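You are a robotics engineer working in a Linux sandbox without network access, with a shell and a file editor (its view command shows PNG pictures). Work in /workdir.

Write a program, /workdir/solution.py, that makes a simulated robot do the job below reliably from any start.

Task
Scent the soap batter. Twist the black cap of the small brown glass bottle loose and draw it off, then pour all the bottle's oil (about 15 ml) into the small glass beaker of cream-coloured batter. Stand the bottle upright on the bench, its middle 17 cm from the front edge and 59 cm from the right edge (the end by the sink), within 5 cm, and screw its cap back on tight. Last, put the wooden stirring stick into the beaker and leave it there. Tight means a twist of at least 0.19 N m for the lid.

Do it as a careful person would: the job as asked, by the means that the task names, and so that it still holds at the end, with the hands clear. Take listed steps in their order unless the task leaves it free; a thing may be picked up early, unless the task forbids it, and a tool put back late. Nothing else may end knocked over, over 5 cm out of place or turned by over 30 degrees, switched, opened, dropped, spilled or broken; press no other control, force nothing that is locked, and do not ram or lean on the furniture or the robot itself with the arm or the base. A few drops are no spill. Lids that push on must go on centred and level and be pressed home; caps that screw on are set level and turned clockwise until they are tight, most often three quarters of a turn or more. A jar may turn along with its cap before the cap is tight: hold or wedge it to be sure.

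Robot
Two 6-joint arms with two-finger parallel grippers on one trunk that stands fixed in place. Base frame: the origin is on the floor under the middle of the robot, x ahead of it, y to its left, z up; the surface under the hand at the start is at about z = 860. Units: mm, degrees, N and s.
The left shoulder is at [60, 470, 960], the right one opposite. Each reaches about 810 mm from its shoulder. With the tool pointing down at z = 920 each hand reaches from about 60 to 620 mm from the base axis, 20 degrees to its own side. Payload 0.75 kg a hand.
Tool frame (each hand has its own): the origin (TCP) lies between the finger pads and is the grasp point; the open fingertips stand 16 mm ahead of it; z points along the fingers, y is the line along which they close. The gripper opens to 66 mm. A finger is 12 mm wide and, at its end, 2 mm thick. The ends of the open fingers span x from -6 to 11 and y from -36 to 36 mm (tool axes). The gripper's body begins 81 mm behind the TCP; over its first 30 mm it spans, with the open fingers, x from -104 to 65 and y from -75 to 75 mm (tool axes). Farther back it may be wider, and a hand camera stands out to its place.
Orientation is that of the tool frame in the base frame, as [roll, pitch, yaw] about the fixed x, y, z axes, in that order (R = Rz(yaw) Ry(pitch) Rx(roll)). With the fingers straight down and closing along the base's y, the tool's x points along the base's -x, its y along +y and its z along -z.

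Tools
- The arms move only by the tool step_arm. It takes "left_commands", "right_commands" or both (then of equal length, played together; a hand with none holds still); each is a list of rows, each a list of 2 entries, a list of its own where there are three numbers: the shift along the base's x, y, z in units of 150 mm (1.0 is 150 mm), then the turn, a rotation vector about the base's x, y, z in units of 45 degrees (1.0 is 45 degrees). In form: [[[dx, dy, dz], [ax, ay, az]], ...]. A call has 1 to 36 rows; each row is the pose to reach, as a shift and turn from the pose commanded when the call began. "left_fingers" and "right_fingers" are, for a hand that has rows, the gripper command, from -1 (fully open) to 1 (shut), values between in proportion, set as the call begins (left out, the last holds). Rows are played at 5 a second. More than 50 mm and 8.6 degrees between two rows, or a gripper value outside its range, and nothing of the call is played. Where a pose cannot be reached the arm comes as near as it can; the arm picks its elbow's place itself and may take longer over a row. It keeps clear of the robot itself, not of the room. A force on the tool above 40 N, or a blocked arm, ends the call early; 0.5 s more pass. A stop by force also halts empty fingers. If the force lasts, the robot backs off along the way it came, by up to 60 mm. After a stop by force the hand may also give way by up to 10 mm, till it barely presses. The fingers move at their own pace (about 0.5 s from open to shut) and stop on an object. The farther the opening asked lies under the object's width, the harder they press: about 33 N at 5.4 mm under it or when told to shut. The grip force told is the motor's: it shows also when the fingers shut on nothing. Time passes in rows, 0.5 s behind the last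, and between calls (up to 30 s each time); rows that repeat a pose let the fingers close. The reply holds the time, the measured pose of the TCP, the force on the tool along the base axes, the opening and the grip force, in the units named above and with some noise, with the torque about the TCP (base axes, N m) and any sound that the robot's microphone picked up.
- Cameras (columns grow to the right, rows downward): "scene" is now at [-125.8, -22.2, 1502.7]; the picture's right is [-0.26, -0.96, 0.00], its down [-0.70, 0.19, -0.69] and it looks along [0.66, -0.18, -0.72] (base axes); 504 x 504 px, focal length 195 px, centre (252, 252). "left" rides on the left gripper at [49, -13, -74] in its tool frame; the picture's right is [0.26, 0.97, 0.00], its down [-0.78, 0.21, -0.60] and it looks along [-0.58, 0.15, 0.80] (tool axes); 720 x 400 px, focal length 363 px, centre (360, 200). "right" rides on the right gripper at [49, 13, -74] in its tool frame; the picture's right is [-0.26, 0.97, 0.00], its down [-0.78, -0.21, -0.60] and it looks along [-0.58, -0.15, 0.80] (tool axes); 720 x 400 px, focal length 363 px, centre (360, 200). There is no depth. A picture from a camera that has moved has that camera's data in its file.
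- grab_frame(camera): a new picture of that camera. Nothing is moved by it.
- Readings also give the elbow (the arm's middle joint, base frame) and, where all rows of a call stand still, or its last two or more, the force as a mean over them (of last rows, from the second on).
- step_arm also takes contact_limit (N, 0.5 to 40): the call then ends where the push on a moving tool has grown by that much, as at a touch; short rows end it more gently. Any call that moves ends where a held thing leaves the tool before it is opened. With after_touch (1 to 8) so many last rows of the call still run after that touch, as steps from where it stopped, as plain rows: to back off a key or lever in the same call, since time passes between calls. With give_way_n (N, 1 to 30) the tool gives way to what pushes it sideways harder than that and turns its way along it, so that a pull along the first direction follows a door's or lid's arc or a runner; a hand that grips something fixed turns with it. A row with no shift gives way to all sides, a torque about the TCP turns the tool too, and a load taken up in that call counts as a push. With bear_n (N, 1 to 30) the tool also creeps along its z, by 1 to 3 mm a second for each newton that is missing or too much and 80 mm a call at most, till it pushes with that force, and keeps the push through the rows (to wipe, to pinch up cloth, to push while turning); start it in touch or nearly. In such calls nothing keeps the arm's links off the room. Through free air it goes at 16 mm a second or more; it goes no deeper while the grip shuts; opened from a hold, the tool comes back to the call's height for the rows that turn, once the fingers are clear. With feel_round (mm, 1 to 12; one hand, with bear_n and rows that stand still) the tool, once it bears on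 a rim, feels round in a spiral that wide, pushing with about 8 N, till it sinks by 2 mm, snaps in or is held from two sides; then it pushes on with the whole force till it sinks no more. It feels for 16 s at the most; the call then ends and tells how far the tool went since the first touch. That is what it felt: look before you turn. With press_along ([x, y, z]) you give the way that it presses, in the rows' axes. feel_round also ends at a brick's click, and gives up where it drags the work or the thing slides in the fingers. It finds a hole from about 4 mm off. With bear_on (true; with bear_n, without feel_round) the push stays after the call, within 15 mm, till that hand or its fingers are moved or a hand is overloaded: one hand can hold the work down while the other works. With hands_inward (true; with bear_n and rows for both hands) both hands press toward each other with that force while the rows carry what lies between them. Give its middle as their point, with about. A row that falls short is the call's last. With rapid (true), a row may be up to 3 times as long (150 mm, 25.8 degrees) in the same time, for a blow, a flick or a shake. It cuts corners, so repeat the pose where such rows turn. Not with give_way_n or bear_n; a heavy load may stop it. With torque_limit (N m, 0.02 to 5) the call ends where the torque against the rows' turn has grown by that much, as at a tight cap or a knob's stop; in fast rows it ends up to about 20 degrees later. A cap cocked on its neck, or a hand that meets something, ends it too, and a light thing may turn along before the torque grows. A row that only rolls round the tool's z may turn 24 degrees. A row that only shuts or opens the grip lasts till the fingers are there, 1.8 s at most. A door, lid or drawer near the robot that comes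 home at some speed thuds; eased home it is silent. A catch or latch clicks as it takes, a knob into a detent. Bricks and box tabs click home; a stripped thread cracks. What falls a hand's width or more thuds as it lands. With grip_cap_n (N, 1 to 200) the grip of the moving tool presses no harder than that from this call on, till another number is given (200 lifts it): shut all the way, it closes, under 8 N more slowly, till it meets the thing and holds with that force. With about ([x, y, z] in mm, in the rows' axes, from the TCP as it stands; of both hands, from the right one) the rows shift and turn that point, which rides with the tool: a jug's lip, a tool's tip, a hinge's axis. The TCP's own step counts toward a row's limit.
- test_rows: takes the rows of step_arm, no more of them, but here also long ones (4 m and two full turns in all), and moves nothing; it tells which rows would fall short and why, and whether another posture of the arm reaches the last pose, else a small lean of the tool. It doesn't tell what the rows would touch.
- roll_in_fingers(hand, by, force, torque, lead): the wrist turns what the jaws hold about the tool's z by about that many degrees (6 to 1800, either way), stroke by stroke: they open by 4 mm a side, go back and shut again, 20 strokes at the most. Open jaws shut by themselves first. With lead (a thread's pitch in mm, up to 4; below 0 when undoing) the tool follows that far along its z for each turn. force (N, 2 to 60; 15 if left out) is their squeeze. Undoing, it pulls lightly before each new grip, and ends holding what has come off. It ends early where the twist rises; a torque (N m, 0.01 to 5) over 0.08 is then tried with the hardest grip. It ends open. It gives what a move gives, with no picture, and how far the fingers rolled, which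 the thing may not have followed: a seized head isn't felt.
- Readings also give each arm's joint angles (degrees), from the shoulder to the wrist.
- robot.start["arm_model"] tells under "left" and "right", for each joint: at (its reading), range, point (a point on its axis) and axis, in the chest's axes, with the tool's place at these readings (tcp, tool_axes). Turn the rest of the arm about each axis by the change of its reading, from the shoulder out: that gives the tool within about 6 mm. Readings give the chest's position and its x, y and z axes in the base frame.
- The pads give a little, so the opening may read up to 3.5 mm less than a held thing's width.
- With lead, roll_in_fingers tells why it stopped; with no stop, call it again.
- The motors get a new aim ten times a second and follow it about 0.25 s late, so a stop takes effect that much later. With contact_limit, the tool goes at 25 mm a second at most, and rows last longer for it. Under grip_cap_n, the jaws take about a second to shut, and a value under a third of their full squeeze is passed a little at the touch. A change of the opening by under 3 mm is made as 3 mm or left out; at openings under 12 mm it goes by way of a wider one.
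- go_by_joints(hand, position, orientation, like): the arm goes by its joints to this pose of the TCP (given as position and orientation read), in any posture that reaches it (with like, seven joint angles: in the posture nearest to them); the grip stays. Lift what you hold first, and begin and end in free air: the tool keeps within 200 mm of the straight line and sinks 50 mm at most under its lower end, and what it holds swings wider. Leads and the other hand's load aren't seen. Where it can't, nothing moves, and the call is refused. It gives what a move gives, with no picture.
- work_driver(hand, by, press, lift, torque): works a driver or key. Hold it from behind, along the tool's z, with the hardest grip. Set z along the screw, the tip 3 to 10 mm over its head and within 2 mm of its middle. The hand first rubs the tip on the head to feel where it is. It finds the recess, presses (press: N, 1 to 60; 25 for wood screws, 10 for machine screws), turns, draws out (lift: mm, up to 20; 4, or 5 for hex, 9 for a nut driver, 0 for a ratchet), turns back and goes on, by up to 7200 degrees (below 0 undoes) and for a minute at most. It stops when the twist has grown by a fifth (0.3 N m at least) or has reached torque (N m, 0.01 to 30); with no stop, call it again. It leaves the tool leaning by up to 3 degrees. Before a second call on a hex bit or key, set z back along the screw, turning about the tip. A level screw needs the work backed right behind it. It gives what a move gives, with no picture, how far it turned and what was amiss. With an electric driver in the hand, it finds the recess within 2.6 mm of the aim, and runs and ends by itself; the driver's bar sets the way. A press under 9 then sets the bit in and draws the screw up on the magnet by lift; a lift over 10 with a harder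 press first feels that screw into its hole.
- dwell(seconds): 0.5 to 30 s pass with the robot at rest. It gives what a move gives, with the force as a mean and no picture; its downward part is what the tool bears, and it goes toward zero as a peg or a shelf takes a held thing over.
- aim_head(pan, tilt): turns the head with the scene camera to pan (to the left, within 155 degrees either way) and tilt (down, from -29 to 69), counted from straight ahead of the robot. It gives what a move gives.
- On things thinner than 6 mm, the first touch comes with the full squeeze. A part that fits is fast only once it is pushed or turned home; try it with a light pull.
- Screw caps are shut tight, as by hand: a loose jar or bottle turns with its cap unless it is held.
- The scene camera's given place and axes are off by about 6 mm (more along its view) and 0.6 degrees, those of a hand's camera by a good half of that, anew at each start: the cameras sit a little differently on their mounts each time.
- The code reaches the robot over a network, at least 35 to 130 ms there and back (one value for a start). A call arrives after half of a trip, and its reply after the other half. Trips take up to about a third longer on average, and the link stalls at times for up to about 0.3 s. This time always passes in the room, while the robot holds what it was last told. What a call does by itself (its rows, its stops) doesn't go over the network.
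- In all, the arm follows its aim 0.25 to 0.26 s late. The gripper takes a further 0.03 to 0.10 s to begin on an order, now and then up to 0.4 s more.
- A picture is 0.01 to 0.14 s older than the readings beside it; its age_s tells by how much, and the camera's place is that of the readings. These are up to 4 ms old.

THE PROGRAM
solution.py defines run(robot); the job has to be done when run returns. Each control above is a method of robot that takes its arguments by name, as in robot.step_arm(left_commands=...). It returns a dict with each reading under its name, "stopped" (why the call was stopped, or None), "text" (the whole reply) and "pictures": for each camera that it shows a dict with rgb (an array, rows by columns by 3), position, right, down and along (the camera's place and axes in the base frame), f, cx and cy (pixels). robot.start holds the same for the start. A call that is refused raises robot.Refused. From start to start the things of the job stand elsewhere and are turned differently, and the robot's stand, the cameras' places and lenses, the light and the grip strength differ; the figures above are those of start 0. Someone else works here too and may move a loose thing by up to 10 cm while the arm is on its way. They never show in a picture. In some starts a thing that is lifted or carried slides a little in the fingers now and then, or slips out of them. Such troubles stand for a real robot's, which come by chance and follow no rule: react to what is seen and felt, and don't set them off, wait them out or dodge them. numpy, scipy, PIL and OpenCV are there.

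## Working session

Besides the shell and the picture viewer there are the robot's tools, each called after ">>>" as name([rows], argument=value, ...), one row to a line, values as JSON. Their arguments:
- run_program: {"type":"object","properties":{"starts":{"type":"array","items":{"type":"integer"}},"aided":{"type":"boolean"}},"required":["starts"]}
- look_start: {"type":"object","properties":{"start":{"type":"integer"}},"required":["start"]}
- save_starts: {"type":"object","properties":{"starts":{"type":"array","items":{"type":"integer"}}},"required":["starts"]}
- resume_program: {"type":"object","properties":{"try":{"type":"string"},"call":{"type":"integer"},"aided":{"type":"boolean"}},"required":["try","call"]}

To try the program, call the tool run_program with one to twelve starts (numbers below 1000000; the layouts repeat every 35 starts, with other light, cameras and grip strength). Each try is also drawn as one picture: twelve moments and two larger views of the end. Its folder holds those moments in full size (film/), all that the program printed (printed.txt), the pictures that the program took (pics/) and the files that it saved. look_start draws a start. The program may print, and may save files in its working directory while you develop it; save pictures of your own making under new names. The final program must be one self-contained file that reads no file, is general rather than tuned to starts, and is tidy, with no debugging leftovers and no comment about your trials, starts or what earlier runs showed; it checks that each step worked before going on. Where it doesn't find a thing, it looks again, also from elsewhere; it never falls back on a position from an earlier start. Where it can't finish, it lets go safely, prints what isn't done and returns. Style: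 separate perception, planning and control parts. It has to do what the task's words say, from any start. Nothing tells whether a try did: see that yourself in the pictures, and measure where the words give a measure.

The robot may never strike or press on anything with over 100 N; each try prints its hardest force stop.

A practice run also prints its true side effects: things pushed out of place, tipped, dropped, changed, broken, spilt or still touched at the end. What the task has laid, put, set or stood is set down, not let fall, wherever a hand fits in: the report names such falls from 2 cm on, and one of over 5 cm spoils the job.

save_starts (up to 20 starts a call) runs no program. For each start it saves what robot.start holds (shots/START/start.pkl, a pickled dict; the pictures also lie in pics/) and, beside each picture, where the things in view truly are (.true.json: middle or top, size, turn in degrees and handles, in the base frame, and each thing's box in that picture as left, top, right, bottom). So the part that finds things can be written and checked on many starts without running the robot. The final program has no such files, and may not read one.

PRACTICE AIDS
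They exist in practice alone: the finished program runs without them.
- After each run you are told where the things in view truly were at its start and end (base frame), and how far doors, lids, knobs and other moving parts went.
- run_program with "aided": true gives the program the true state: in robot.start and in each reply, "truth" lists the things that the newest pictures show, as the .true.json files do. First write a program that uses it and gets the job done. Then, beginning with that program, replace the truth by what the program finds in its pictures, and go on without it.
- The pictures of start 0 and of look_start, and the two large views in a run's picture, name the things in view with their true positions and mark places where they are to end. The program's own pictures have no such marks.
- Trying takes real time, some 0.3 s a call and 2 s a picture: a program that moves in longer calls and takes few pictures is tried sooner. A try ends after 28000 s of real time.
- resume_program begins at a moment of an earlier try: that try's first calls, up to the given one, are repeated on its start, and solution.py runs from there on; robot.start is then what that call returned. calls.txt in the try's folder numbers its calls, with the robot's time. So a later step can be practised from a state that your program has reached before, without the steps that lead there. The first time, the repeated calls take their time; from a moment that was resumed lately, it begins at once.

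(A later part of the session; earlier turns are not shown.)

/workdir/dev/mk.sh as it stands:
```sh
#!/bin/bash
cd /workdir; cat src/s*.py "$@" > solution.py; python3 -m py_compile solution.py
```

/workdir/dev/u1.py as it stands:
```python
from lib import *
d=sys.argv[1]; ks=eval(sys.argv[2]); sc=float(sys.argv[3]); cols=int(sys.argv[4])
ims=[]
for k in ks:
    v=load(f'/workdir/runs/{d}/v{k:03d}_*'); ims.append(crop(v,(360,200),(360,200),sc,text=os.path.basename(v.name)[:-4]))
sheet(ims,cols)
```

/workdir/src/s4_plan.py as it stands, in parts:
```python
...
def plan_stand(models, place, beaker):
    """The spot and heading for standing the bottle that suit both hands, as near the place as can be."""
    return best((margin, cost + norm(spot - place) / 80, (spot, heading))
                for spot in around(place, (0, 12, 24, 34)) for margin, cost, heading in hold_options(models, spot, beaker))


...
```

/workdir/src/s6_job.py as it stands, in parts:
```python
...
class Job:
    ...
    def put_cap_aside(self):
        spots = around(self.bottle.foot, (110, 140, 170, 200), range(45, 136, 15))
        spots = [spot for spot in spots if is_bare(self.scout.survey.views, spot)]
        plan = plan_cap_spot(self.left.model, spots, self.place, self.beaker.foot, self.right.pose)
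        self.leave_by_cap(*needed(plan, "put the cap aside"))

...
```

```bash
p='/workdir/src/s4_plan.py'; s=open(p).read()
s=s.replace('def survey_poses(side, model):','def survey_poses(side, model, shift):').replace('at_height(place, BENCH_Z), distance)','at_height(place, BENCH_Z) + shift, distance)')
open(p,'w').write(s)

p='/workdir/dev/harness.py'; s=open(p).read()
a=s.index('def traced')
s=s[:a]+'''def lname(l):
    for n in('CAP','SHUT_BOTTLE','LOOSELY_CAPPED_BOTTLE','OPEN_BOTTLE','BEAKER'):
        if globals()[n] is l: return n[:5]
    return f'stick{l.marks[0,1]}' if l.height>150 else 'learnt'
TRUE={'CAP':('lid',9),'SHUT_':('lid',74),'LOOSE':('lid',78),'OPEN_':('oil dropper bottle',40),'learn':('oil dropper bottle',40),'BEAKE':('batter beaker',47.5),'stick':('stirring stick',95)}
_locate=locate
def locate(views,looks,guess,freedoms,stiffness=0.0):
    p,m=_locate(views,looks,guess,freedoms,stiffness); n=lname(looks); name,h=TRUE[n[:5]]; t=tr(name) if D.aided else None
    LOG('      loc',n,len(views),'r%.0f'%norm(np.array(freedoms)[0,:3]),'f%d'%len(freedoms),'m%.2f'%m,p.p,p.R[:2,2]*57.3,'' if t is None else f'err{p.out(h*UP)-t}')
    return p,m
def traced(name):
    f=globals()[name]
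    def g(*a,**k):
        r=f(*a,**k); LOG('     ',name,short(r))
        if name=='find_in_hand' and r is not a[2]: print('SLID',D.step,D.calls,lname(a[1]),r.p-a[2].p,round(angle_between(r.R[:,2],a[2].R[:,2]),1))
        return r
    globals()[name]=g
for n in('find_place','find_in_hand','batter_tint','plan_cap_spot','plan_stand','stands_in'): traced(n)
def wrap_step(n):
    f=getattr(Job,n)
    def g(self,*a,**k):
        old=D.step; D.step=n; LOG('==',n,D.calls)
        try: r=f(self,*a,**k)
        except Trouble as e: LOG('!!',n,e); print('in',n,D.calls,end=': '); raise
        finally: D.step=old
        if n=='screw_cap_tight': print('tight',self.screwed,self.left.reading('ft_torque')[2],a[1]-a[0])
        return r
    setattr(Job,n,g)
for n in 'look_round hold_bottle open_bottle put_cap_aside pour stand_bottle shut_bottle set_cap_on screw_cap_tight take_stick put_stick check_bottle regroup bring_bottle let_go'.split(): wrap_step(n)
_init=Job.__init__
def init(self,robot): D.job=self; _init(self,robot)
Job.__init__=init
_run=run
def run(robot):
    D.log=open('log.txt','w'); D.views=[]; D.truth={t['name']:t for t in robot.start.get('truth',[])}; D.aided=bool(D.truth); t0=time.process_time()
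    try: _run(robot)
    except Exception: print('CRASH',D.calls,traceback.format_exc()[-500:]); LOG(traceback.format_exc())
    print('cpu',round(time.process_time()-t0),'calls',D.calls)
    for v in D.views:
        if not hasattr(v,'dumped'): dump(v)
'''
open(p,'w').write(s)
EOF
dev/mk.sh dev/harness.py && cat > dev/t12.py <<'EOF'
exec(open('dev/lib.py').read())
S=pickle.load(open('shots/0/start.pkl','rb'))
def rep(D,h): return Pose(np.array(D[h+'_position']),Rotation.from_euler('xyz',D[h+'_orientation'],degrees=True).as_matrix())
M={h:ArmModel(h,rep(S,h).inverse().then(Camera.of(S['pictures'][h]).pose)) for h in ('left','right')}
for h in M: print([(float(round(comfort(M[h],[p]),1)),round(lowest(p))) for p in survey_poses(h,M[h],0)+[PARKED[h]]],M[h].joints(PARKED[h]))
for pl in STICK_SEARCH: print(pl,[(round(heading_of(p.R[:,2])),round(lowest(p))) for p in lookouts(M['right'],at_height(pl,984),15,280)])
g=hold_pose(np.zeros(3),0); bottle=g.inverse(); hd=lambda p:round(heading_of(p.R[:,2]))
for s in range(0,35,int(sys.argv[1])):
    T={}
    for c in('scene','left','right'): T.update({t['name']:t for t in json.load(open(f'shots/{s}/pics/000_{c}.true.json'))['things']})
    b=at_height(T['oil dropper bottle']['centre'],860); k=at_height(T['batter beaker']['centre'],860); st=upright(at_height(T['stirring stick']['centre'],864)); goal=b+[40,-70,0]
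    h=plan_hold(M,b,k); sp=plan_stand(M,goal,k); pp=plan_pour(M['right'],bottle,k); w=plan_watch(M['left'],k,pp[::5]); sg=plan_stick_grasp(M['right'],st); dr=plan_stick_drop(M['right'],sg.inverse().then(st),k,sp[0]); w2=dr and plan_watch(M['left'],k,dr)
    cs=plan_cap_spot(M['left'],around(b,(110,140,170,200),range(45,136,15)),goal,k,hold_pose(b,h))
    print(s,b[:2],k[:2],'hold',h,'stand',(sp[0]-goal)[:2],sp[1],'cap',cs[0][:2],cs[1],'pour',hd(pp[0]),'watch',w and (hd(w),round(norm(w.p-k))),'drop',dr and hd(dr[0]),w2 and hd(w2),'looks',[len(lookouts(M[a],x+40*UP)) for a in M for x in (b,k)])
EOF
python3 dev/t12.py 1
```

```text
[(1.0, 1062), (1.0, 1031), (1.0, 1039), (1.0, 1039), (1.0, 1025), (1.0, 1114)] [ 27.6 -17.6  94.9  -0.  102.7 -92.4]
[(1.0, 1081), (1.0, 1085), (0.5, 1056), (1.0, 1041), (1.0, 1001), (1.0, 993), (1.0, 1024), (1.0, 1077)] [  48.5  -24.   119.2  -30.9   49.4 -133.6]
(700, -250) [(-11, 998), (24, 998), (49, 998), (-31, 998), (4, 998)]
(650, -50) [(5, 998), (40, 998), (65, 998), (-15, 998), (20, 998)]
(520, -380) [(-19, 998), (16, 998), (41, 998), (-39, 998), (-4, 998)]
(480, -150) [(7, 998), (42, 998), (67, 998), (-13, 998), (22, 998)]
0 [330. 140.] [485. -28.] hold 30 stand [0. 0.] 30 cap [450.2 260.2] 20 pour 13 watch (-90, 306) drop 13 -90 looks [5, 5, 5, 5]
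1 [330. 140.] [574.   3.] hold 30 stand [0. 0.] 30 cap [450.2 260.2] 20 pour 21 watch (-80, 306) drop 13 -80 looks [5, 4, 5, 5]
2 [330. 140.] [530.  -3.] hold 30 stand [0. 0.] 30 cap [450.2 260.2] 20 pour 13 watch (-90, 306) drop 13 -90 looks [5, 5, 5, 5]
3 [330. 140.] [442. -26.] hold 30 stand [0. 0.] 30 cap [450.2 260.2] 20 pour 13 watch (-90, 306) drop 13 -90 looks [5, 5, 5, 5]
4 [330. 140.] [433. -15.] hold 30 stand [0. 0.] 25 cap [450.2 260.2] 20 pour 13 watch (-90, 306) drop 13 -90 looks [5, 5, 5, 5]
5 [330. 140.] [504. -39.] hold 30 stand [0. 0.] 30 cap [450.2 260.2] 20 pour 13 watch (-90, 306) drop 13 -90 looks [5, 5, 5, 5]
6 [330. 190.] [566.  55.] hold 45 stand [0. 0.] 30 cap [450.2 310.2] 20 pour 29 watch (-85, 306) drop 11 -85 looks [5, 5, 5, 4]
7 [330. 140.] [570. -33.] hold 30 stand [0. 0.] 30 cap [450.2 260.2] 20 pour 13 watch (-80, 356) drop 13 -80 looks [5, 4, 5, 5]
8 [330. 140.] [396. -17.] hold 30 stand [-17.  17.] 15 cap [450.2 260.2] 20 pour 13 watch (-90, 306) drop 13 -90 looks [5, 5, 5, 5]
9 [330. 140.] [454.  -7.] hold 30 stand [0. 0.] 30 cap [450.2 260.2] 20 pour 13 watch (-90, 306) drop 13 -90 looks [5, 5, 5, 5]
10 [330. 140.] [557.   2.] hold 30 stand [0. 0.] 30 cap [450.2 260.2] 20 pour 17 watch (-85, 306) drop 13 -85 looks [5, 5, 5, 5]
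11 [330. 140.] [425. -36.] hold 30 stand [0. 0.] 30 cap [450.2 260.2] 20 pour 13 watch (-90, 306) drop 13 -90 looks [5, 5, 5, 5]
12 [330. 190.] [405. -28.] hold 45 stand [0. 0.] 30 cap [450.2 310.2] 20 pour 13 watch (-90, 306) drop 13 -90 looks [5, 5, 5, 5]
13 [330. 140.] [570.   0.] hold 30 stand [0. 0.] 30 cap [450.2 260.2] 20 pour 21 watch (-85, 306) drop 13 -85 looks [5, 4, 5, 5]
14 [380. 190.] [613.  46.] hold 50 stand [0. 0.] 30 cap [500.2 310.2] 20 pour 33 watch (-75, 306) drop 24 -75 looks [5, 4, 4, 4]
15 [380. 140.] [544. -40.] hold 30 stand [-24.  24.] 30 cap [500.2 260.2] 20 pour 13 watch (-85, 306) drop 11 -85 looks [5, 4, 5, 5]
16 [330. 140.] [450. -31.] hold 30 stand [0. 0.] 30 cap [450.2 260.2] 20 pour 13 watch (-90, 306) drop 13 -90 looks [5, 5, 5, 5]
17 [380. 190.] [481. -46.] hold 50 stand [0. 0.] 30 cap [500.2 310.2] 20 pour 13 watch (-90, 306) drop 9 -90 looks [5, 5, 4, 5]
18 [330. 140.] [480.  -6.] hold 30 stand [0. 0.] 30 cap [450.2 260.2] 20 pour 13 watch (-90, 306) drop 13 -90 looks [5, 5, 5, 5]
19 [330. 190.] [426. -25.] hold 45 stand [0. 0.] 30 cap [450.2 310.2] 20 pour 13 watch (-90, 306) drop 13 -90 looks [5, 5, 5, 5]
20 [330.  90.] [412. -75.] hold 30 stand [-24.  24.] 30 cap [450.2 210.2] 20 pour 13 watch (-90, 306) drop 18 -90 looks [5, 5, 5, 5]
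21 [330. 140.] [530. -13.] hold 30 stand [0. 0.] 30 cap [450.2 260.2] 20 pour 13 watch (-90, 306) drop 13 -90 looks [5, 5, 5, 5]
22 [330. 140.] [509. -20.] hold 30 stand [0. 0.] 30 cap [450.2 260.2] 20 pour 13 watch (-90, 306) drop 13 -90 looks [5, 5, 5, 5]
23 [330. 140.] [500. -13.] hold 30 stand [0. 0.] 30 cap [450.2 260.2] 20 pour 13 watch (-90, 306) drop 13 -90 looks [5, 5, 5, 5]
24 [330. 140.] [431. -35.] hold 30 stand [0. 0.] 30 cap [450.2 260.2] 20 pour 13 watch (-90, 306) drop 13 -90 looks [5, 5, 5, 5]
25 [330. 140.] [414. -30.] hold 30 stand [0. 0.] 15 cap [450.2 260.2] 20 pour 13 watch (-90, 306) drop 13 -90 looks [5, 5, 5, 5]
26 [330. 140.] [540.  -6.] hold 30 stand [0. 0.] 30 cap [450.2 260.2] 20 pour 13 watch (-90, 306) drop 13 -90 looks [5, 5, 5, 5]
27 [330. 140.] [498.  -4.] hold 30 stand [0. 0.] 30 cap [450.2 260.2] 20 pour 13 watch (-90, 306) drop 13 -90 looks [5, 5, 5, 5]
28 [330. 190.] [485.  19.] hold 45 stand [0. 0.] 30 cap [450.2 310.2] 20 pour 13 watch (-90, 306) drop 13 -90 looks [5, 5, 5, 5]
29 [330. 140.] [445. -35.] hold 30 stand [0. 0.] 30 cap [450.2 260.2] 20 pour 13 watch (-90, 306) drop 13 -90 looks [5, 5, 5, 5]
30 [330.  90.] [534. -49.] hold 30 stand [-24.  24.] 30 cap [450.2 210.2] 20 pour 13 watch (-85, 306) drop 18 -85 looks [5, 4, 5, 5]
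31 [330. 140.] [433. -94.] hold 30 stand [0. 0.] 30 cap [450.2 260.2] 20 pour 13 watch (-90, 306) drop 13 -90 looks [5, 5, 5, 5]
32 [330. 140.] [419. -37.] hold 30 stand [0. 0.] 25 cap [450.2 260.2] 20 pour 13 watch (-90, 306) drop 13 -90 looks [5, 5, 5, 5]
33 [330.  90.] [498. -53.] hold 30 stand [-24.  24.] 30 cap [450.2 210.2] 20 pour 13 watch (-90, 306) drop 18 -90 looks [5, 5, 5, 5]
34 [330. 140.] [542.   1.] hold 30 stand [0. 0.] 30 cap [450.2 260.2] 20 pour 13 watch (-90, 306) drop 13 -90 looks [5, 5, 5, 5]
```

```bash
cd /workdir && sed -i 's|cost + norm(spot - place) / 80, (spot, heading)|cost + (norm(spot - place) / 42) ** 2, (spot, heading)|' src/s4_plan.py && sed -i 's|range(45, 136, 15)|range(60, 121, 15)|' src/s6_job.py && sed -i 's|range(45,136,15)|range(60,121,15)|' dev/t12.py && python3 dev/t12.py 5 | tail -7 && dev/mk.sh dev/harness.py
```

```text
0 [330. 140.] [485. -28.] hold 30 stand [0. 0.] 30 cap [374.  304.2] 0 pour 13 watch (-90, 306) drop 13 -90 looks [5, 5, 5, 5]
5 [330. 140.] [504. -39.] hold 30 stand [0. 0.] 30 cap [374.  304.2] 0 pour 13 watch (-90, 306) drop 13 -90 looks [5, 5, 5, 5]
10 [330. 140.] [557.   2.] hold 30 stand [0. 0.] 30 cap [374.  304.2] 0 pour 17 watch (-85, 306) drop 13 -85 looks [5, 5, 5, 5]
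15 [380. 140.] [544. -40.] hold 30 stand [-17.  17.] 30 cap [480.  313.2] 20 pour 13 watch (-85, 306) drop 11 -85 looks [5, 4, 5, 5]
20 [330.  90.] [412. -75.] hold 30 stand [-17.  17.] 30 cap [374.  254.2] 0 pour 13 watch (-90, 306) drop 18 -90 looks [5, 5, 5, 5]
25 [330. 140.] [414. -30.] hold 30 stand [-12.   0.] 25 cap [374.  304.2] 0 pour 13 watch (-90, 306) drop 13 -90 looks [5, 5, 5, 5]
30 [330.  90.] [534. -49.] hold 30 stand [-17.  17.] 30 cap [374.  254.2] 0 pour 13 watch (-85, 306) drop 18 -85 looks [5, 4, 5, 5]
```

>>> run_program(starts=[20], aided=true)

```text
start 20: the program ran to its end; ended at 791 s after 345 calls; force stops 0; side effects: none; picture: runs/022_start20/film.png
truly, at the start (base frame, mm): oil dropper bottle middle [330.0, 90.0, 900.0], turned -60.0 degrees; batter beaker middle [412.0, -75.0, 907.0], turned -142.0 degrees; soap bench top [675.0, 500.0, 860.0], turned -90.0 degrees; stirring stick middle [720.0, -330.0, 959.0], turned -90.0 degrees; lid middle [330.0, 90.0, 934.0], turned -60.0 degrees; kitchen scale tare button middle [524.0, 45.0, 879.0], slid to -0.0 (shut 0.0, open 2.0); soap mould middle [525.0, -200.0, 878.0], turned -90.0 degrees; rubber stamp middle [520.0, -330.0, 899.0], turned -90.0 degrees; kitchen scale middle [610.0, 100.0, 869.0], turned -90.0 degrees; fresh calendula soap bar middle [520.0, 325.0, 872.0], turned -96.0 degrees
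truly, at the end (base frame, mm): oil dropper bottle middle [349.0, 45.0, 900.0], turned -59.0 degrees; batter beaker middle [412.0, -75.0, 907.0], turned -143.0 degrees; soap bench top [675.0, 500.0, 860.0], turned -90.0 degrees; stirring stick middle [720.0, -330.0, 959.0], turned -90.0 degrees; rubber stamp middle [520.0, -330.0, 899.0], turned -90.0 degrees; soap mould middle [525.0, -200.0, 878.0], turned -90.0 degrees; lid middle [349.0, 45.0, 935.0], turned 0.0 degrees; fresh calendula soap bar middle [520.0, 325.0, 872.0], turned -96.0 degrees; soap mould middle [630.0, -240.0, 878.0], turned -90.0 degrees; batch card middle [530.0, -470.0, 860.0], turned -87.0 degrees; press lever middle [648.0, 380.0, 1174.0], turned to -0.0 degrees (shut 0.0, open 90.0); fresh lavender soap bar middle [525.0, 450.0, 872.0], turned -86.0 degrees; press ram middle [660.0, 420.0, 1034.0], slid to -0.0 (shut 0.0, open 38.0); kitchen scale tare button middle [524.0, 45.0, 879.0], slid to -0.0 (shut 0.0, open 2.0); tool pot middle [720.0, -330.0, 905.0], turned -90.0 degrees; fresh juniper soap bar middle [625.0, 260.0, 872.0], turned -5.0 degrees
truly, parts that move: kitchen scale tare button slides from 0 (shut) to 2 (open) mm: -0 at the start, -0 to -0 on the way, -0 at the end; pink pigment pump slides from 0 (shut) to 13 (open) mm: -0 at the start, -0 to -0 on the way, -0 at the end; press ram slides from 0 (shut) to 38 (open) mm: -0 at the start, -0 to -0 on the way, -0 at the end; left hot plate heat dial turns from 210 (shut) to 0 (open) degrees: 210 at the start, 210 to 210 on the way, 210 at the end; right hot plate heat dial turns from 210 (shut) to 0 (open) degrees: 210 at the start, 210 to 210 on the way, 210 at the end; press lever turns from 0 (shut) to 90 (open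) degrees: -0 at the start, -0 to -0 on the way, -0 at the end
tight 285.0 0.39 60.0
in take_stick 279: in put_stick 279: Trouble: the right fingers missed the stick.
in take_stick 295: in put_stick 295: Trouble: the right fingers missed the stick.
in take_stick 310: in put_stick 310: Trouble: the right fingers missed the stick.
in take_stick 325: in put_stick 325: Trouble: the right fingers missed the stick.
in take_stick 340: in put_stick 340: Trouble: the right fingers missed the stick.
Not done: put the stick into the beaker; leave the bottle at its place.
cpu 85 calls 345
```

```bash
cd /workdir && cat > dev/lg.sh <<'EOF'
#!/bin/bash
# lg.sh RUN : perception lines only
grep -E '^(==|!!|      (loc|find_pl|batter|plan|stands)|    v)' /workdir/runs/$1/log.txt | sed -E 's/ +/ /g; s/oil\[.*//; s/sti\[.*//' | awk '/^ v/{printf "\n%s",$0;next}{printf " |%s",$0}' | sed -E 's/\[ /[/g; s/ \]/]/g; s/\[-?0\. -?0\.\]//g; s/ loc//g; s/ 860\.\]/]/g'; echo
EOF
chmod +x dev/lg.sh; dev/lg.sh 022_start20 | sed -n '14,62p' | cut -c1-330; grep -A22 '== take_stick' runs/022_start20/log.txt | grep -v loc | head -24 | cut -c1-150
```

```text
 v013_r_look_round ties 224 
 v014_r_look_round ties 128  | find_place [366. 23.] | SHUT_ 12 r270 f2 m0.79 [330.1 89.4]  err[0.4 0.2 0.] | BEAKE 12 r270 f2 m0.69 [411.7 -75.5]  err[-0.4 0.1 0.5]
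 v015_r_look_round ties 285 
 v016_r_look_round ties 242  | BEAKE 2 r140 f2 m0.72 [411.6 -75.9]  err[-0.5 -0.2 0.5] | BEAKE 2 r14 f2 m0.73 [411.6 -75.7]  err[-0.5 -0.1 0.5] | SHUT_ 12 r14 f2 m0.78 [330.4 89.7]  err[0.7 0.5 0.] |== open_bottle 36 |== hold_bottle 36
 v017_r_hold_bottle ties 227  | SHUT_ 1 r14 f2 m0.86 [330.3 89.7]  err[0.7 0.6 0.]
 v018_r_hold_bottle ties 145  | SHUT_ 1 r14 f2 m0.89 [330.3 89.8]  err[0.6 0.7 0.]
 v019_r_hold_bottle ties 102 
 v020_l_open_bottle ties 52  | SHUT_ 1 r14 f2 m0.61 [329.7 90.4]  err[0.1 1.3 0.]
 v021_l_open_bottle ties 41  | SHUT_ 1 r14 f2 m0.78 [330.1 90.7]  err[0.5 1.5 0.]
 v022_l_open_bottle ties 130  | OPEN_ 1 r14 f2 m0.73 [329.9 90.1]  err[1.3 1. 0.] |== put_cap_aside 83 | plan_cap_spot ([414.9 237.3], 0)
 v023_l_put_cap_aside ties 11  | CAP 1 r1 f4 m0.83 [416.8 236.2 889.] [-1. -0.] err[1.4 0.8 -1.] | CAP 1 r10 f4 m0.84 [417.2 236.4 889.7] [-0.6 -0.] err[1.9 1. -0.3]
 v024_l_put_cap_aside ties 57  | CAP 1 r14 f2 m0.90 [418.6 236.2]  err[2.4 0.8 0.] |== pour 95 |== hold_bottle 95
 v025_r_pour ties 106 
 v026_r_pour ties 222  | learnt 1 r1 f4 m0.87 [289.3 70.6 982.1] [0.2 -0.7] err[0.7 1.1 -0.9] | learnt 1 r10 f4 m0.87 [289.4 70.7 982.1] [0.1 -0.7] err[0.8 1.1 -0.9]
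 v027_l_pour ties 142  | BEAKE 1 r14 f2 m0.69 [412.5 -75.7]  err[0.4 -0.1 0.5] | batter_tint 0.41
 v028_r_pour ties 98  | learnt 1 r1 f4 m0.84 [358. -89.1 990.7] [-0.3 -0.6] err[0.6 1.2 -0.3] | learnt 1 r10 f4 m0.84 [358.1 -89.1 990.7] [-0.4 -0.6] err[0.6 1.2 -0.3]
 v029_l_pour ties 190 
 v030_l_pour ties 213 
 v031_l_pour ties 269  | batter_tint 2.16 |== stand_bottle 115 |== hold_bottle 115 | plan_stand ([349. 40.], 30)
 v032_r_stand_bottle ties 178  | learnt 1 r1 f4 m0.77 [359.1 -87.7 991.8] [-0.1 -0.5] err[0.9 0.7 -0.2] | learnt 1 r10 f4 m0.77 [359.6 -87.8 992.8] [-1. -0.7] err[0.8 0.5 0.8]
 v033_r_stand_bottle ties 242  | learnt 1 r1 f4 m0.80 [306. 16. 979.6]  err[1.1 0.9 -1.4] | learnt 1 r10 f4 m0.80 [305.9 15.9 979.7]  err[1.1 0.8 -1.3]
 v034_r_stand_bottle ties 115  | learnt 1 r1 f4 m0.80 [339.9 35.9 886.8] [0.5 -0.1] err[0.4 1.7 -2.3] | learnt 1 r10 f4 m0.80 [340.2 36. 887.3] [0.1 -0.3] err[0.5 1.6 -1.7]
 v035_r_stand_bottle ties 71  |== shut_bottle 130 |== hold_bottle 130
 v036_l_shut_bottle ties 116  | CAP 1 r14 f2 m0.87 [418.1 236.4]  err[1.9 1. 0.]
 v037_l_shut_bottle ties 148  | CAP 1 r14 f2 m0.89 [418. 236.2]  err[1.7 0.8 0.]
 v038_l_shut_bottle ties 60  | CAP 1 r14 f2 m0.87 [417.9 236.2]  err[1.7 0.8 0.] |== set_cap_on 145
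 v039_l_set_cap_on ties 159  | CAP 1 r1 f4 m0.78 [349.2 41.3 1036.6] [0.4 0.] err[1.4 1.1 -0.4] | CAP 1 r10 f4 m0.82 [349.4 41.2 1035.4] [-1.5 -5.2] err[1.4 0.2 -1.7]
 v040_l_set_cap_on ties 150  | OPEN_ 1 r14 f2 m0.79 [350.9 42.1]  err[1.1 -0.1 0.]
 v041_l_set_cap_on ties 22  | LOOSE 1 r14 f2 m0.85 [349.7 44.]  err[0.9 0.8 1.] |== screw_cap_tight 220
 v042_l_shut_bottle ties 0  | SHUT_ 1 r14 f2 m0.82 [349.5 44.]  err[0.7 0.8 -1.]
 v043_r_shut_bottle ties 301  | SHUT_ 1 r14 f2 m0.88 [350.1 44.6]  err[1.3 0.4 -1.] |== put_stick 265 |== take_stick 265
 v044_r_take_stick ties 0 
 v045_r_take_stick ties 0  | stick8.2 2 r140 f2 m0.58 [718.9 -328.7 864.]  err[-1.9 1. 0.] | stick6.2 2 r140 f2 m0.59 [674.8 -336.4 864.]  err[-46.1 -6.7 0.] | stick4.2 2 r140 f2 m0.48 [675. -338.5 864.]  err[-45.9 -8.7 0.] | stick8.2 2 r14 f4 m0.46 [693.2 -332.3 864.] [-2.1 -0.5] err[-31.2 -3.4 -0.1] | stick6.2 2 r14 f4 m0.61 [
 v046_r_take_stick ties 12  | stick6.2 1 r14 f2 m0.59 [677.3 -327. 864.] [-0.7 -1.7] err[-44.7 -0. -0.] |!! take_stick the right fingers missed the stick |!! put_stick the right fingers missed the stick |== regroup 279 |== put_stick 284 |== take_stick 284
 v047_r_take_stick ties 35 
 v048_r_take_stick ties 10  | stick8.2 2 r140 f2 m0.57 [720.5 -329.2 864.]  err[-0.3 0.5 0.] | stick6.2 2 r140 f2 m0.72 [671.5 -320.9 864.]  err[-49.3 8.8 0.] | stick4.2 2 r140 f2 m0.46 [671. -323. 864.]  err[-49.8 6.7 0.] | stick8.2 2 r14 f4 m0.56 [691.8 -323.9 864.] [-2.7 0.3] err[-33.5 6.3 -0.1] | stick6.2 2 r14 f4 m0.73 [678
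 v049_r_take_stick ties 54  | stick6.2 1 r14 f2 m0.70 [683. -327.8 864.] [-3.7 0.5] err[-44. 2.8 -0.2] |!! take_stick the right fingers missed the stick |!! put_stick the right fingers missed the stick |== regroup 295 |== put_stick 300 |== take_stick 300
 v050_r_take_stick ties 43 
 v051_r_take_stick ties 31  | stick8.2 2 r140 f2 m0.57 [720.6 -329. 864.]  err[-0.3 0.7 0.] | stick6.2 2 r140 f2 m0.72 [673.5 -321. 864.]  err[-47.4 8.8 0.] | stick4.2 2 r140 f2 m0.34 [717.7 -333.1 864.]  err[-3.2 -3.3 0.] | stick8.2 2 r14 f4 m0.57 [676.2 -321.1 864.] [4.8 -1.] err[-36.6 7. -0.4] | stick6.2 2 r14 f4 m0.73 [681.1
 v052_r_take_stick ties 63  | stick6.2 1 r14 f2 m0.70 [684.3 -329.7 864.] [-4.2 0.7] err[-43.5 1.2 -0.3] |!! take_stick the right fingers missed the stick |!! put_stick the right fingers missed the stick |== regroup 310 |== put_stick 315 |== take_stick 315
 v053_r_take_stick ties 52 
 v054_r_take_stick ties 60  | stick8.2 2 r140 f2 m0.59 [718.8 -329.1 864.]  err[-2.1 0.6 0.] | stick6.2 2 r140 f2 m0.71 [673.7 -321.2 864.]  err[-47.2 8.6 0.] | stick4.2 2 r140 f2 m0.47 [671.4 -323.3 864.]  err[-49.4 6.4 0.] | stick8.2 2 r14 f4 m0.55 [695.7 -325. 864.] [-4.6 0.8] err[-32.7 6. -0.3] | stick6.2 2 r14 f4 m0.71 [679
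 v055_r_take_stick ties 53  | stick6.2 1 r14 f2 m0.69 [684.2 -329.2 864.] [-3.5 0.6] err[-42.5 1.5 -0.2] |!! take_stick the right fingers missed the stick |!! put_stick the right fingers missed the stick |== regroup 325 |== put_stick 330 |== take_stick 330
 v056_r_take_stick ties 64 
 v057_r_take_stick ties 69  | stick8.2 2 r140 f2 m0.61 [719. -328.9 864.]  err[-1.8 0.8 0.] | stick6.2 2 r140 f2 m0.71 [673.6 -320.9 864.]  err[-47.3 8.8 0.] | stick4.2 2 r140 f2 m0.47 [673.5 -323.4 864.]  err[-47.3 6.3 0.] | stick8.2 2 r14 f4 m0.56 [695.2 -324.5 864.] [-4.5 0.6] err[-33.2 6.3 -0.3] | stick6.2 2 r14 f4 m0.72 [67
 v058_r_take_stick ties 83  | stick6.2 1 r14 f2 m0.70 [682.3 -328.4 864.] [-3. 0.6] err[-43.5 2.3 -0.1] |!! take_stick the right fingers missed the stick |!! put_stick the right fingers missed the stick |== let_go 340 |== regroup 340
== take_stick 265
266 551.3 follow r [ 529.4 -229.  1074.9] -12 F [1.0, 1.8, -1.2] Tz -0.14 w 65.9
    v044_r_take_stick ties 0 sti[ 720.8 -329.7  959. ]y-90.0t0
268 560.6 follow r [ 500.6 -238.  1048.9] 127 F [14.6, 3.8, -0.8] Tz 0.34 w 65.9
269 563.8 follow r [ 548.4 -331.5 1078.2] 25 F [-0.2, -1.0, -2.8] Tz 0.11 w 65.9
    v045_r_take_stick ties 0 sti[ 720.8 -329.7  959. ]y-90.0t0
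271 574.7 follow r [ 557.6 -356.1 1007.9] -85 F [1.7, 0.9, 5.6] Tz -0.38 w 65.9
272 577.7 follow r [ 599.6 -330.  1052.3] -12 F [3.1, 0.1, -1.8] Tz 0.42 w 65.9
    v046_r_take_stick ties 12 sti[ 720.8 -329.7  959. ]y-90.0t0
274 582.1 follow r [ 671.4 -331.2 1025.3] -12 F [5.3, 1.8, -2.4] Tz -0.12 w 65.9
275 583.6 follow r [ 670.4 -331.  1028.8] -12 F [0.9, 0.3, -1.9] Tz -0.18 w 65.9
276 585.0 follow r [ 669.  -332.1 1024. ] -12 F [-3.6, -1.5, -3.6] Tz -0.14 w 65.9
277 586.4 follow r [ 670.9 -329.8 1031.2] -13 F [8.4, 2.6, 0.3] Tz 0.16 w 65.9
278 587.8 follow r [ 669.9 -331.4 1023.6] -11 F [0.0, 0.6, -3.3] Tz -0.18 w 65.9
279 589.4 grip r [ 669.9 -331.5 1023.9] -11 F [1.2, -0.3, -1.6] Tz 0.29 w 0.0
!! take_stick the right fingers missed the stick
--
== take_stick 284
285 603.0 follow r [ 509.3 -289.5 1076.3] -18 F [-0.7, -1.1, 0.4] Tz -0.04 w 65.9
    v047_r_take_stick ties 35 sti[ 720.8 -329.7  959. ]y-90.0t0
287 612.5 follow r [ 474.4 -293.4 1044.7] 122 F [13.5, 2.9, -0.1] Tz 0.42 w 65.9
288 615.7 follow r [ 516.7 -391.  1075.5] 19 F [-0.1, 1.6, -1.2] Tz -0.33 w 65.9
    v048_r_take_stick ties 10 sti[ 720.8 -329.7  959. ]y-90.0t0
290 627.1 follow r [ 546.  -352.8 1022. ] -83 F [-10.0, -4.8, -1.5] Tz 0.03 w 65.9
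```

```bash
cd /workdir && awk '/== set_cap_on/,/== screw_cap/' runs/022_start20/log.txt | cut -c1-130 | sed -E 's/ +/ /g; s/ Tz.*//' | head -84; cd dev && python3 u1.py 022_start20 "[24,27,29,30,31,40,41,44,45]" 0.62 3
```

```text
== set_cap_on 145
 v039_l_set_cap_on ties 159 oil[349.8 42.2 900. ]y-59.0t0 lid[ 347.8 40.2 1046. ]y-93.0t0
 loc CAP 1 r1 f4 m0.78 [ 349.2 41.3 1036.6] [0.4 0. ] err[ 1.4 1.1 -0.4]
 loc CAP 1 r10 f4 m0.82 [ 349.4 41.2 1035.4] [-1.5 -5.2] err[ 1.4 0.2 -1.7]
 find_in_hand Pose([ 0.6 0. 19.9],[ 0.1 -0.1 -57.3])
147 351.1 follow l [ 350.6 40.7 1020.2] 80 F [9.7, -13.3, 6.5]
 v040_l_set_cap_on ties 150 oil[349.8 42.2 900. ]y-59.0t0 lid[ 349.8 40.2 1009. ]y-83.0t0
 loc OPEN_ 1 r14 f2 m0.79 [350.9 42.1 860. ] [0. 0.] err[ 1.1 -0.1 0. ]
149 355.1 follow l [351.4 40.4 961.6] 80 F [9.9, -13.6, 4.2]
150 356.5 follow l [351.4 41.1 962.3] 80 F [3.4, -3.5, -0.9]
151 358.1 follow l [350.8 41.4 965. ] 80 F [0.6, -0.7, -1.0]
152 359.5 follow l [349.8 41.9 962.3] 80 F [-1.1, 3.1, -2.2]
153 361.0 follow l [350.9 40.8 963.4] 80 F [5.9, -8.9, 1.5]
154 363.0 follow l [351.2 40.8 959.6] 80 F [6.8, -10.0, 6.4]
155 364.4 follow l [352.8 42.3 963.6] 80 F [-5.7, 9.0, -5.9]
156 365.8 follow l [351.9 41.5 964.5] 80 F [-0.6, 1.1, -1.5]
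157 367.2 follow l [352.6 42. 964.7] 80 F [-0.5, 2.0, -2.2]
158 368.6 follow l [352.4 40.5 962.9] 80 F [8.4, -13.1, 4.5]
159 370.1 follow l [352.6 42. 962.2] 80 F [-3.4, 5.0, -4.9]
160 371.9 follow l [353. 41.3 959.7] 80 F [-2.8, 4.1, 0.9]
161 373.3 follow l [352.3 42.3 964.9] 80 F [-1.5, 1.7, -3.7]
162 374.7 follow l [352.1 42.7 963.2] 80 F [-2.0, 4.0, -4.6]
163 376.1 follow l [352.2 42.6 966.6] 80 F [0.6, -0.9, -0.9]
164 377.5 follow l [351.7 43.5 962.8] 80 F [-0.5, 0.9, -2.8]
165 378.9 follow l [352.4 42.5 964.1] 80 F [0.4, -0.3, -2.7]
166 380.9 follow l [352.9 41.6 960. ] 80 F [5.9, -8.9, 5.8]
167 382.5 follow l [350.5 43.8 965.6] 80 F [-10.0, 13.0, -7.1]
168 383.9 follow l [350.5 44.1 964.1] 80 F [-5.2, 8.6, -5.6]
169 385.3 follow l [351. 43.6 964.1] 80 F [3.8, -4.4, 0.5]
170 387.3 follow l [352.5 41.7 959.5] 80 F [9.0, -12.8, 7.9]
171 388.7 follow l [349. 43.7 962.3] 80 F [-3.6, 4.3, -4.7]
172 390.1 follow l [349.5 43.3 963. ] 80 F [-0.7, 0.6, -1.3]
173 391.6 follow l [350.3 41.8 963.4] 80 F [5.0, -6.4, 0.0]
174 393.1 follow l [349.7 42.7 963.6] 80 F [-2.1, 4.0, -3.0]
175 395.2 follow l [350.5 42.2 959.5] 80 F [9.6, -13.7, 7.2]
176 396.6 follow l [348.7 42.3 964.7] 80 F [-8.3, 12.4, -5.9]
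177 398.1 follow l [348.4 42.4 963.1] 80 F [0.0, -0.1, -1.2]
178 399.5 follow l [349.4 41.5 965.3] 80 F [-3.2, 6.6, -5.1]
179 400.9 follow l [349.5 41.2 965.4] 80 F [0.6, 0.6, -1.4]
180 402.3 follow l [349.4 41.8 963.9] 80 F [-1.9, 3.1, -3.9]
181 404.3 follow l [350.3 40.2 959.4] 80 F [7.1, -11.3, 6.7]
182 405.7 follow l [349.2 40.7 965. ] 80 F [-8.7, 14.0, -6.4]
183 407.1 follow l [349.3 40.6 965.1] 80 F [-8.1, 13.2, -6.5]
184 408.5 follow l [351. 39.8 965.2] 80 F [5.8, -8.1, 2.8]
185 409.9 follow l [350.3 40. 965.2] 80 F [1.4, -0.7, -0.9]
186 411.3 follow l [349.2 39.9 964.7] 80 F [4.2, -7.8, 2.2]
187 413.3 follow l [349.9 39.1 959.6] 80 F [5.7, -9.4, 5.1]
188 414.7 follow l [350. 40.8 963. ] 80 F [-8.7, 12.7, -6.3]
189 416.1 follow l [350.7 39.5 963.3] 80 F [3.8, -6.3, 0.9]
190 417.5 follow l [350.8 40. 964.1] 80 F [11.3, -14.6, 5.0]
191 419.5 follow l [351. 39.5 959.6] 80 F [11.1, -16.3, 10.9]
192 420.9 follow l [351.1 40.9 965. ] 80 F [-6.1, 8.3, -4.4]
193 422.3 follow l [351.8 40.7 964. ] 80 F [-0.3, 1.4, -2.4]
194 423.8 follow l [351.9 39.7 962.8] 80 F [9.5, -13.7, 3.7]
195 425.2 follow l [351.6 40.6 964.5] 80 F [-8.2, 11.6, -6.2]
196 426.6 follow l [351.7 40.6 963.6] 80 F [-8.9, 12.8, -7.0]
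197 428.6 follow l [352.4 39.6 959.6] 80 F [2.9, -4.2, 3.9]
198 430.0 follow l [354.5 41.8 965.8] 80 F [-2.8, 4.1, -1.9]
199 431.4 follow l [354.6 41.6 964.6] 80 F [2.4, -2.4, -0.3]
200 432.8 follow l [355.1 41. 963.7] 80 F [-1.3, 1.4, -2.8]
201 434.2 follow l [354.5 41.3 964.7] 80 F [4.4, -5.6, 0.4]
202 435.6 follow l [354.2 41.7 964.7] 80 F [-2.7, 3.1, -2.8]
203 437.6 follow l [355.6 40.3 959.6] 80 F [5.6, -9.4, 6.0]
204 439.1 follow l [353.8 44. 965. ] 80 F [-0.3, -0.8, -0.3]
205 440.5 follow l [353.7 44.1 964.8] 80 F [2.2, -2.9, 0.1]
206 441.9 follow l [353.4 44.3 964.1] 80 F [2.1, -2.5, -0.8]
207 443.9 follow l [354.4 42.9 959.7] 80 F [3.0, -2.2, 3.5]
208 445.3 follow l [350.4 45.4 964.5] 80 F [-7.8, 10.1, -6.5]
209 446.8 follow l [350.6 45.5 965.3] 80 F [-4.3, 5.5, -4.9]
210 448.2 follow l [350.9 44.4 962.7] 80 F [-4.4, 5.8, -4.8]
211 449.6 follow l [351.1 44.1 963.2] 80 F [10.2, -14.2, 4.4]
212 451.0 follow l [350.9 44.5 963.2] 80 F [5.6, -8.6, 0.8]
213 453.1 follow l [350.5 44.4 954.6] 80 F [-4.1, 6.8, -5.8]
214 455.1 follow l [349.7 44.2 948.5] 80 F [-2.1, 2.6, -2.1]
215 456.9 grip l [349.5 44.1 948.5] 80 F [0.0, -0.2, 1.3]
 v041_l_set_cap_on ties 22 oil[348.8 42.2 900. ]y-59.0t0 lid[348.8 43.2 937. ]y-82.0t0
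 loc LOOSE 1 r14 f2 m0.85 [349.7 44. 860. ] [0. 0.] err[0.9 0.8 1. ]
217 459.5 follow l [350.1 42.2 948.4] 80 F [5.1, -8.0, 1.4]
218 460.9 follow l [348.6 44.7 948.1] 80 F [-2.0, 2.6, -1.9]
219 462.3 follow l [350.3 42.4 948. ] 80 F [5.1, -7.9, 1.1]
220 463.8 follow l [348.8 44.4 947.9] 80 F [-3.8, 4.5, -1.7]
== screw_cap_tight 220
```

View /workdir/v/a.png

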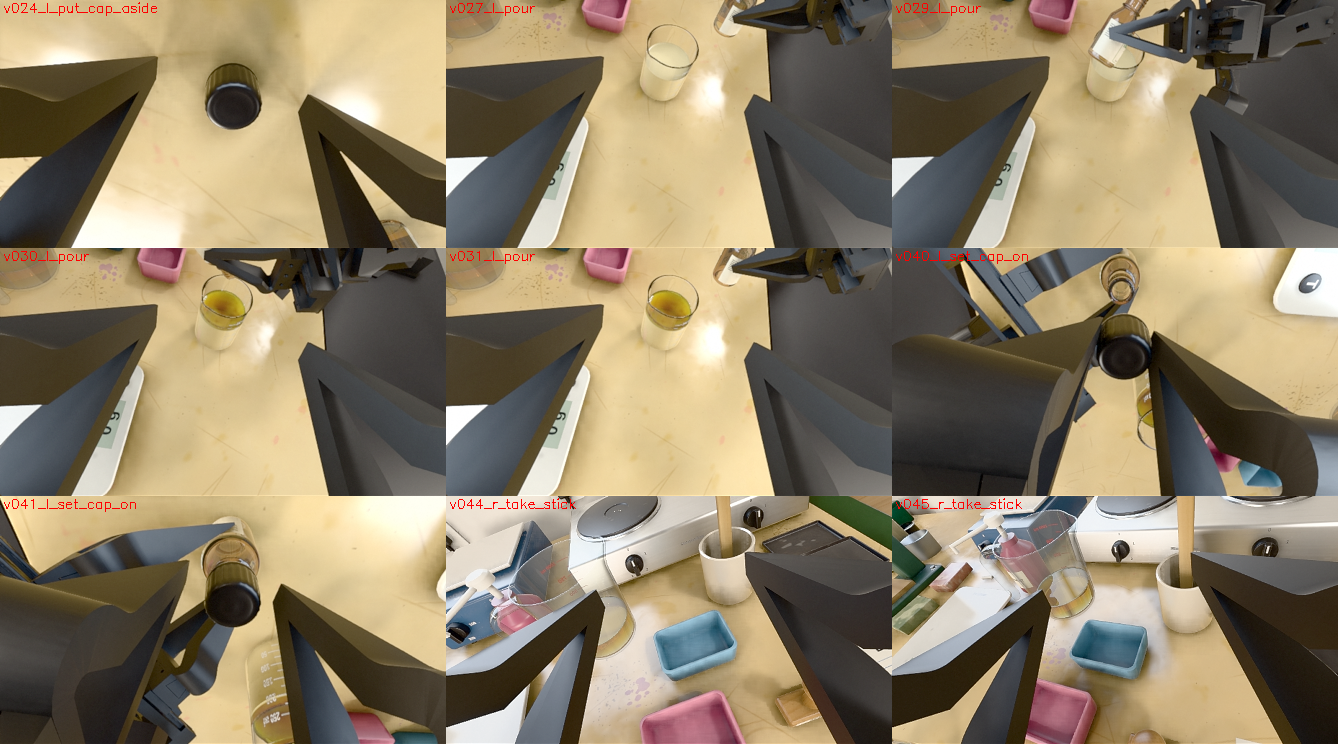

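```bash
cd /workdir && sed -n '152,155p' runs/022_start20/calls.txt | cut -c1-200; cat > solution.py <<'EOF'
def run(robot):
    s=robot.start; print(s['left_position'],s['right_position'])
    r=robot.step_arm(left_commands=[[[0,0,0],[0,0,0]]]*4,bear_n=6,feel_round=5)
    print(r['time_s']-s['time_s'],r['left_position'],r['right_position'],r['stopped'],[l for l in r['text'].split('\n') if not l.startswith(('left_','right_','time_s','chest','head','left joints','right joints'))])
    r=robot.grab_frame(camera='left')
    print([(t['name'],t['centre'],t['tilt']) for t in r['truth'] if t['name'] in('lid','oil dropper bottle')])
EOF
```

```text
152 359.5 s step_arm
153 361.0 s step_arm
154 363.0 s step_arm
155 364.4 s step_arm
```

>>> resume_program(try="022_start20", call=153, aided=true)

```text
start 20: the program ran to its end; ended at 373 s after 2 calls; force stops 0; side effects: scent is still touched; scent/cap is still touched; picture: runs/023_start20/film.png
truly, at the start (base frame, mm): oil dropper bottle middle [330.0, 90.0, 900.0], turned -60.0 degrees; batter beaker middle [412.0, -75.0, 907.0], turned -142.0 degrees; soap bench top [675.0, 500.0, 860.0], turned -90.0 degrees; stirring stick middle [720.0, -330.0, 959.0], turned -90.0 degrees; lid middle [330.0, 90.0, 934.0], turned -60.0 degrees; kitchen scale tare button middle [524.0, 45.0, 879.0], slid to -0.0 (shut 0.0, open 2.0); soap mould middle [525.0, -200.0, 878.0], turned -90.0 degrees; rubber stamp middle [520.0, -330.0, 899.0], turned -90.0 degrees; kitchen scale middle [610.0, 100.0, 869.0], turned -90.0 degrees; fresh calendula soap bar middle [520.0, 325.0, 872.0], turned -96.0 degrees
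truly, at the end (base frame, mm): oil dropper bottle middle [354.0, 40.0, 900.0], turned -60.0 degrees; batter beaker middle [412.0, -75.0, 907.0], turned -143.0 degrees; soap bench top [675.0, 500.0, 860.0], turned -90.0 degrees; stirring stick middle [720.0, -330.0, 959.0], turned -90.0 degrees; lid middle [354.0, 40.0, 937.0], turned -83.0 degrees; kitchen scale middle [610.0, 100.0, 869.0], turned -90.0 degrees; soap mould middle [525.0, -200.0, 878.0], turned -90.0 degrees; fresh calendula soap bar middle [520.0, 325.0, 872.0], turned -96.0 degrees; soap mould middle [630.0, -240.0, 878.0], turned -90.0 degrees; measuring jug middle [720.0, -100.0, 932.0], turned 110.0 degrees; pink pigment pump middle [753.0, 1.0, 1004.0], slid to -0.0 (shut 0.0, open 13.0); rubber stamp middle [520.0, -330.0, 899.0], turned -90.0 degrees; pink pigment bottle middle [765.0, -5.0, 916.0], turned -115.0 degrees
truly, parts that move: kitchen scale tare button slides from 0 (shut) to 2 (open) mm: -0 at the start, -0 to -0 on the way, -0 at the end; pink pigment pump slides from 0 (shut) to 13 (open) mm: -0 at the start, -0 to -0 on the way, -0 at the end; press ram slides from 0 (shut) to 38 (open) mm: -0 at the start, -0 to -0 on the way, -0 at the end; stirrer plate heat dial turns from 270 (shut) to 0 (open) degrees: 270 at the start, 270 to 270 on the way, 270 at the end
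[348.9, 41.2, 962.6] [348.6, 29.1, 893.1]
11.699999999999989 [353.4, 40.8, 947.3] [352.3, 26.4, 893.0] stopped in row 4 (left hand): it sank and bears again, or is held from two sides; the commanded pose is now the measured one ['the left tool went since the first touch: [4.1, 0.1, -11.6]', 'stopped in row 4 (left hand): it sank and bears again, or is held from two sides; the commanded pose is now the measured one']
[('oil dropper bottle', [354.0, 40.0, 900.0], 1), ('lid', [354.0, 40.0, 937.0], 1)]
```

>>> resume_program(try="022_start20", call=186, aided=true)

```text
start 20: the program ran to its end; ended at 430 s after 2 calls; force stops 0; side effects: scent is still touched; scent/cap is still touched; picture: runs/024_start20/film.png
truly, at the start (base frame, mm): oil dropper bottle middle [330.0, 90.0, 900.0], turned -60.0 degrees; batter beaker middle [412.0, -75.0, 907.0], turned -142.0 degrees; soap bench top [675.0, 500.0, 860.0], turned -90.0 degrees; stirring stick middle [720.0, -330.0, 959.0], turned -90.0 degrees; lid middle [330.0, 90.0, 934.0], turned -60.0 degrees; kitchen scale tare button middle [524.0, 45.0, 879.0], slid to -0.0 (shut 0.0, open 2.0); soap mould middle [525.0, -200.0, 878.0], turned -90.0 degrees; rubber stamp middle [520.0, -330.0, 899.0], turned -90.0 degrees; kitchen scale middle [610.0, 100.0, 869.0], turned -90.0 degrees; fresh calendula soap bar middle [520.0, 325.0, 872.0], turned -96.0 degrees
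truly, at the end (base frame, mm): oil dropper bottle middle [351.0, 42.0, 900.0], turned -60.0 degrees; batter beaker middle [412.0, -75.0, 907.0], turned -143.0 degrees; soap bench top [675.0, 500.0, 860.0], turned -90.0 degrees; stirring stick middle [720.0, -330.0, 959.0], turned -90.0 degrees; lid middle [352.0, 40.0, 938.0], turned -81.0 degrees; kitchen scale middle [610.0, 100.0, 869.0], turned -90.0 degrees; soap mould middle [525.0, -200.0, 878.0], turned -90.0 degrees; fresh calendula soap bar middle [520.0, 325.0, 872.0], turned -96.0 degrees; soap mould middle [630.0, -240.0, 878.0], turned -90.0 degrees; measuring jug middle [720.0, -100.0, 932.0], turned 110.0 degrees; pink pigment pump middle [753.0, 1.0, 1004.0], slid to -0.0 (shut 0.0, open 13.0); rubber stamp middle [520.0, -330.0, 899.0], turned -90.0 degrees; pink pigment bottle middle [765.0, -5.0, 916.0], turned -115.0 degrees
truly, parts that move: kitchen scale tare button slides from 0 (shut) to 2 (open) mm: -0 at the start, -0 to -0 on the way, -0 at the end; pink pigment pump slides from 0 (shut) to 13 (open) mm: -0 at the start, -0 to -0 on the way, -0 at the end
[347.2, 40.2, 964.0] [349.1, 28.9, 893.0]
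18.30000000000001 [350.7, 41.7, 947.4] [349.3, 28.0, 893.0] stopped in row 4 (left hand): it sank and bears again, or is held from two sides; the commanded pose is now the measured one ['the left tool went since the first touch: [3.1, 1.6, -11.2]', 'stopped in row 4 (left hand): it sank and bears again, or is held from two sides; the commanded pose is now the measured one']
[('oil dropper bottle', [351.0, 42.0, 900.0], 1), ('lid', [352.0, 40.0, 938.0], 8)]
```

>>> resume_program(try="022_start20", call=202, aided=true)

```text
start 20: the program ran to its end; ended at 446 s after 2 calls; force stops 0; side effects: scent is still touched; scent/cap is still touched; picture: runs/025_start20/film.png
truly, at the start (base frame, mm): oil dropper bottle middle [330.0, 90.0, 900.0], turned -60.0 degrees; batter beaker middle [412.0, -75.0, 907.0], turned -142.0 degrees; soap bench top [675.0, 500.0, 860.0], turned -90.0 degrees; stirring stick middle [720.0, -330.0, 959.0], turned -90.0 degrees; lid middle [330.0, 90.0, 934.0], turned -60.0 degrees; kitchen scale tare button middle [524.0, 45.0, 879.0], slid to -0.0 (shut 0.0, open 2.0); soap mould middle [525.0, -200.0, 878.0], turned -90.0 degrees; rubber stamp middle [520.0, -330.0, 899.0], turned -90.0 degrees; kitchen scale middle [610.0, 100.0, 869.0], turned -90.0 degrees; fresh calendula soap bar middle [520.0, 325.0, 872.0], turned -96.0 degrees
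truly, at the end (base frame, mm): oil dropper bottle middle [350.0, 43.0, 900.0], turned -59.0 degrees; batter beaker middle [412.0, -75.0, 907.0], turned -143.0 degrees; soap bench top [675.0, 500.0, 860.0], turned -90.0 degrees; stirring stick middle [720.0, -330.0, 959.0], turned -90.0 degrees; lid middle [350.0, 43.0, 937.0], turned -83.0 degrees; kitchen scale middle [610.0, 100.0, 869.0], turned -90.0 degrees; soap mould middle [525.0, -200.0, 878.0], turned -90.0 degrees; fresh calendula soap bar middle [520.0, 325.0, 872.0], turned -96.0 degrees; soap mould middle [630.0, -240.0, 878.0], turned -90.0 degrees; measuring jug middle [720.0, -100.0, 932.0], turned 110.0 degrees; rubber stamp middle [520.0, -330.0, 899.0], turned -90.0 degrees; pink pigment pump middle [753.0, 1.0, 1004.0], slid to -0.0 (shut 0.0, open 13.0); pink pigment bottle middle [765.0, -5.0, 916.0], turned -115.0 degrees
truly, parts that move: kitchen scale tare button slides from 0 (shut) to 2 (open) mm: -0 at the start, -0 to -0 on the way, -0 at the end; pink pigment pump slides from 0 (shut) to 13 (open) mm: -0 at the start, -0 to -0 on the way, -0 at the end
[352.4, 42.2, 963.9] [349.1, 28.9, 893.0]
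10.699999999999989 [348.4, 43.9, 947.2] [348.2, 29.0, 893.0] stopped in row 4 (left hand): it sank and bears again, or is held from two sides; the commanded pose is now the measured one ['the left tool went since the first touch: [-4.7, 2.7, -11.6]', 'stopped in row 4 (left hand): it sank and bears again, or is held from two sides; the commanded pose is now the measured one']
[('oil dropper bottle', [350.0, 43.0, 900.0], 0), ('lid', [350.0, 43.0, 937.0], 1)]
```

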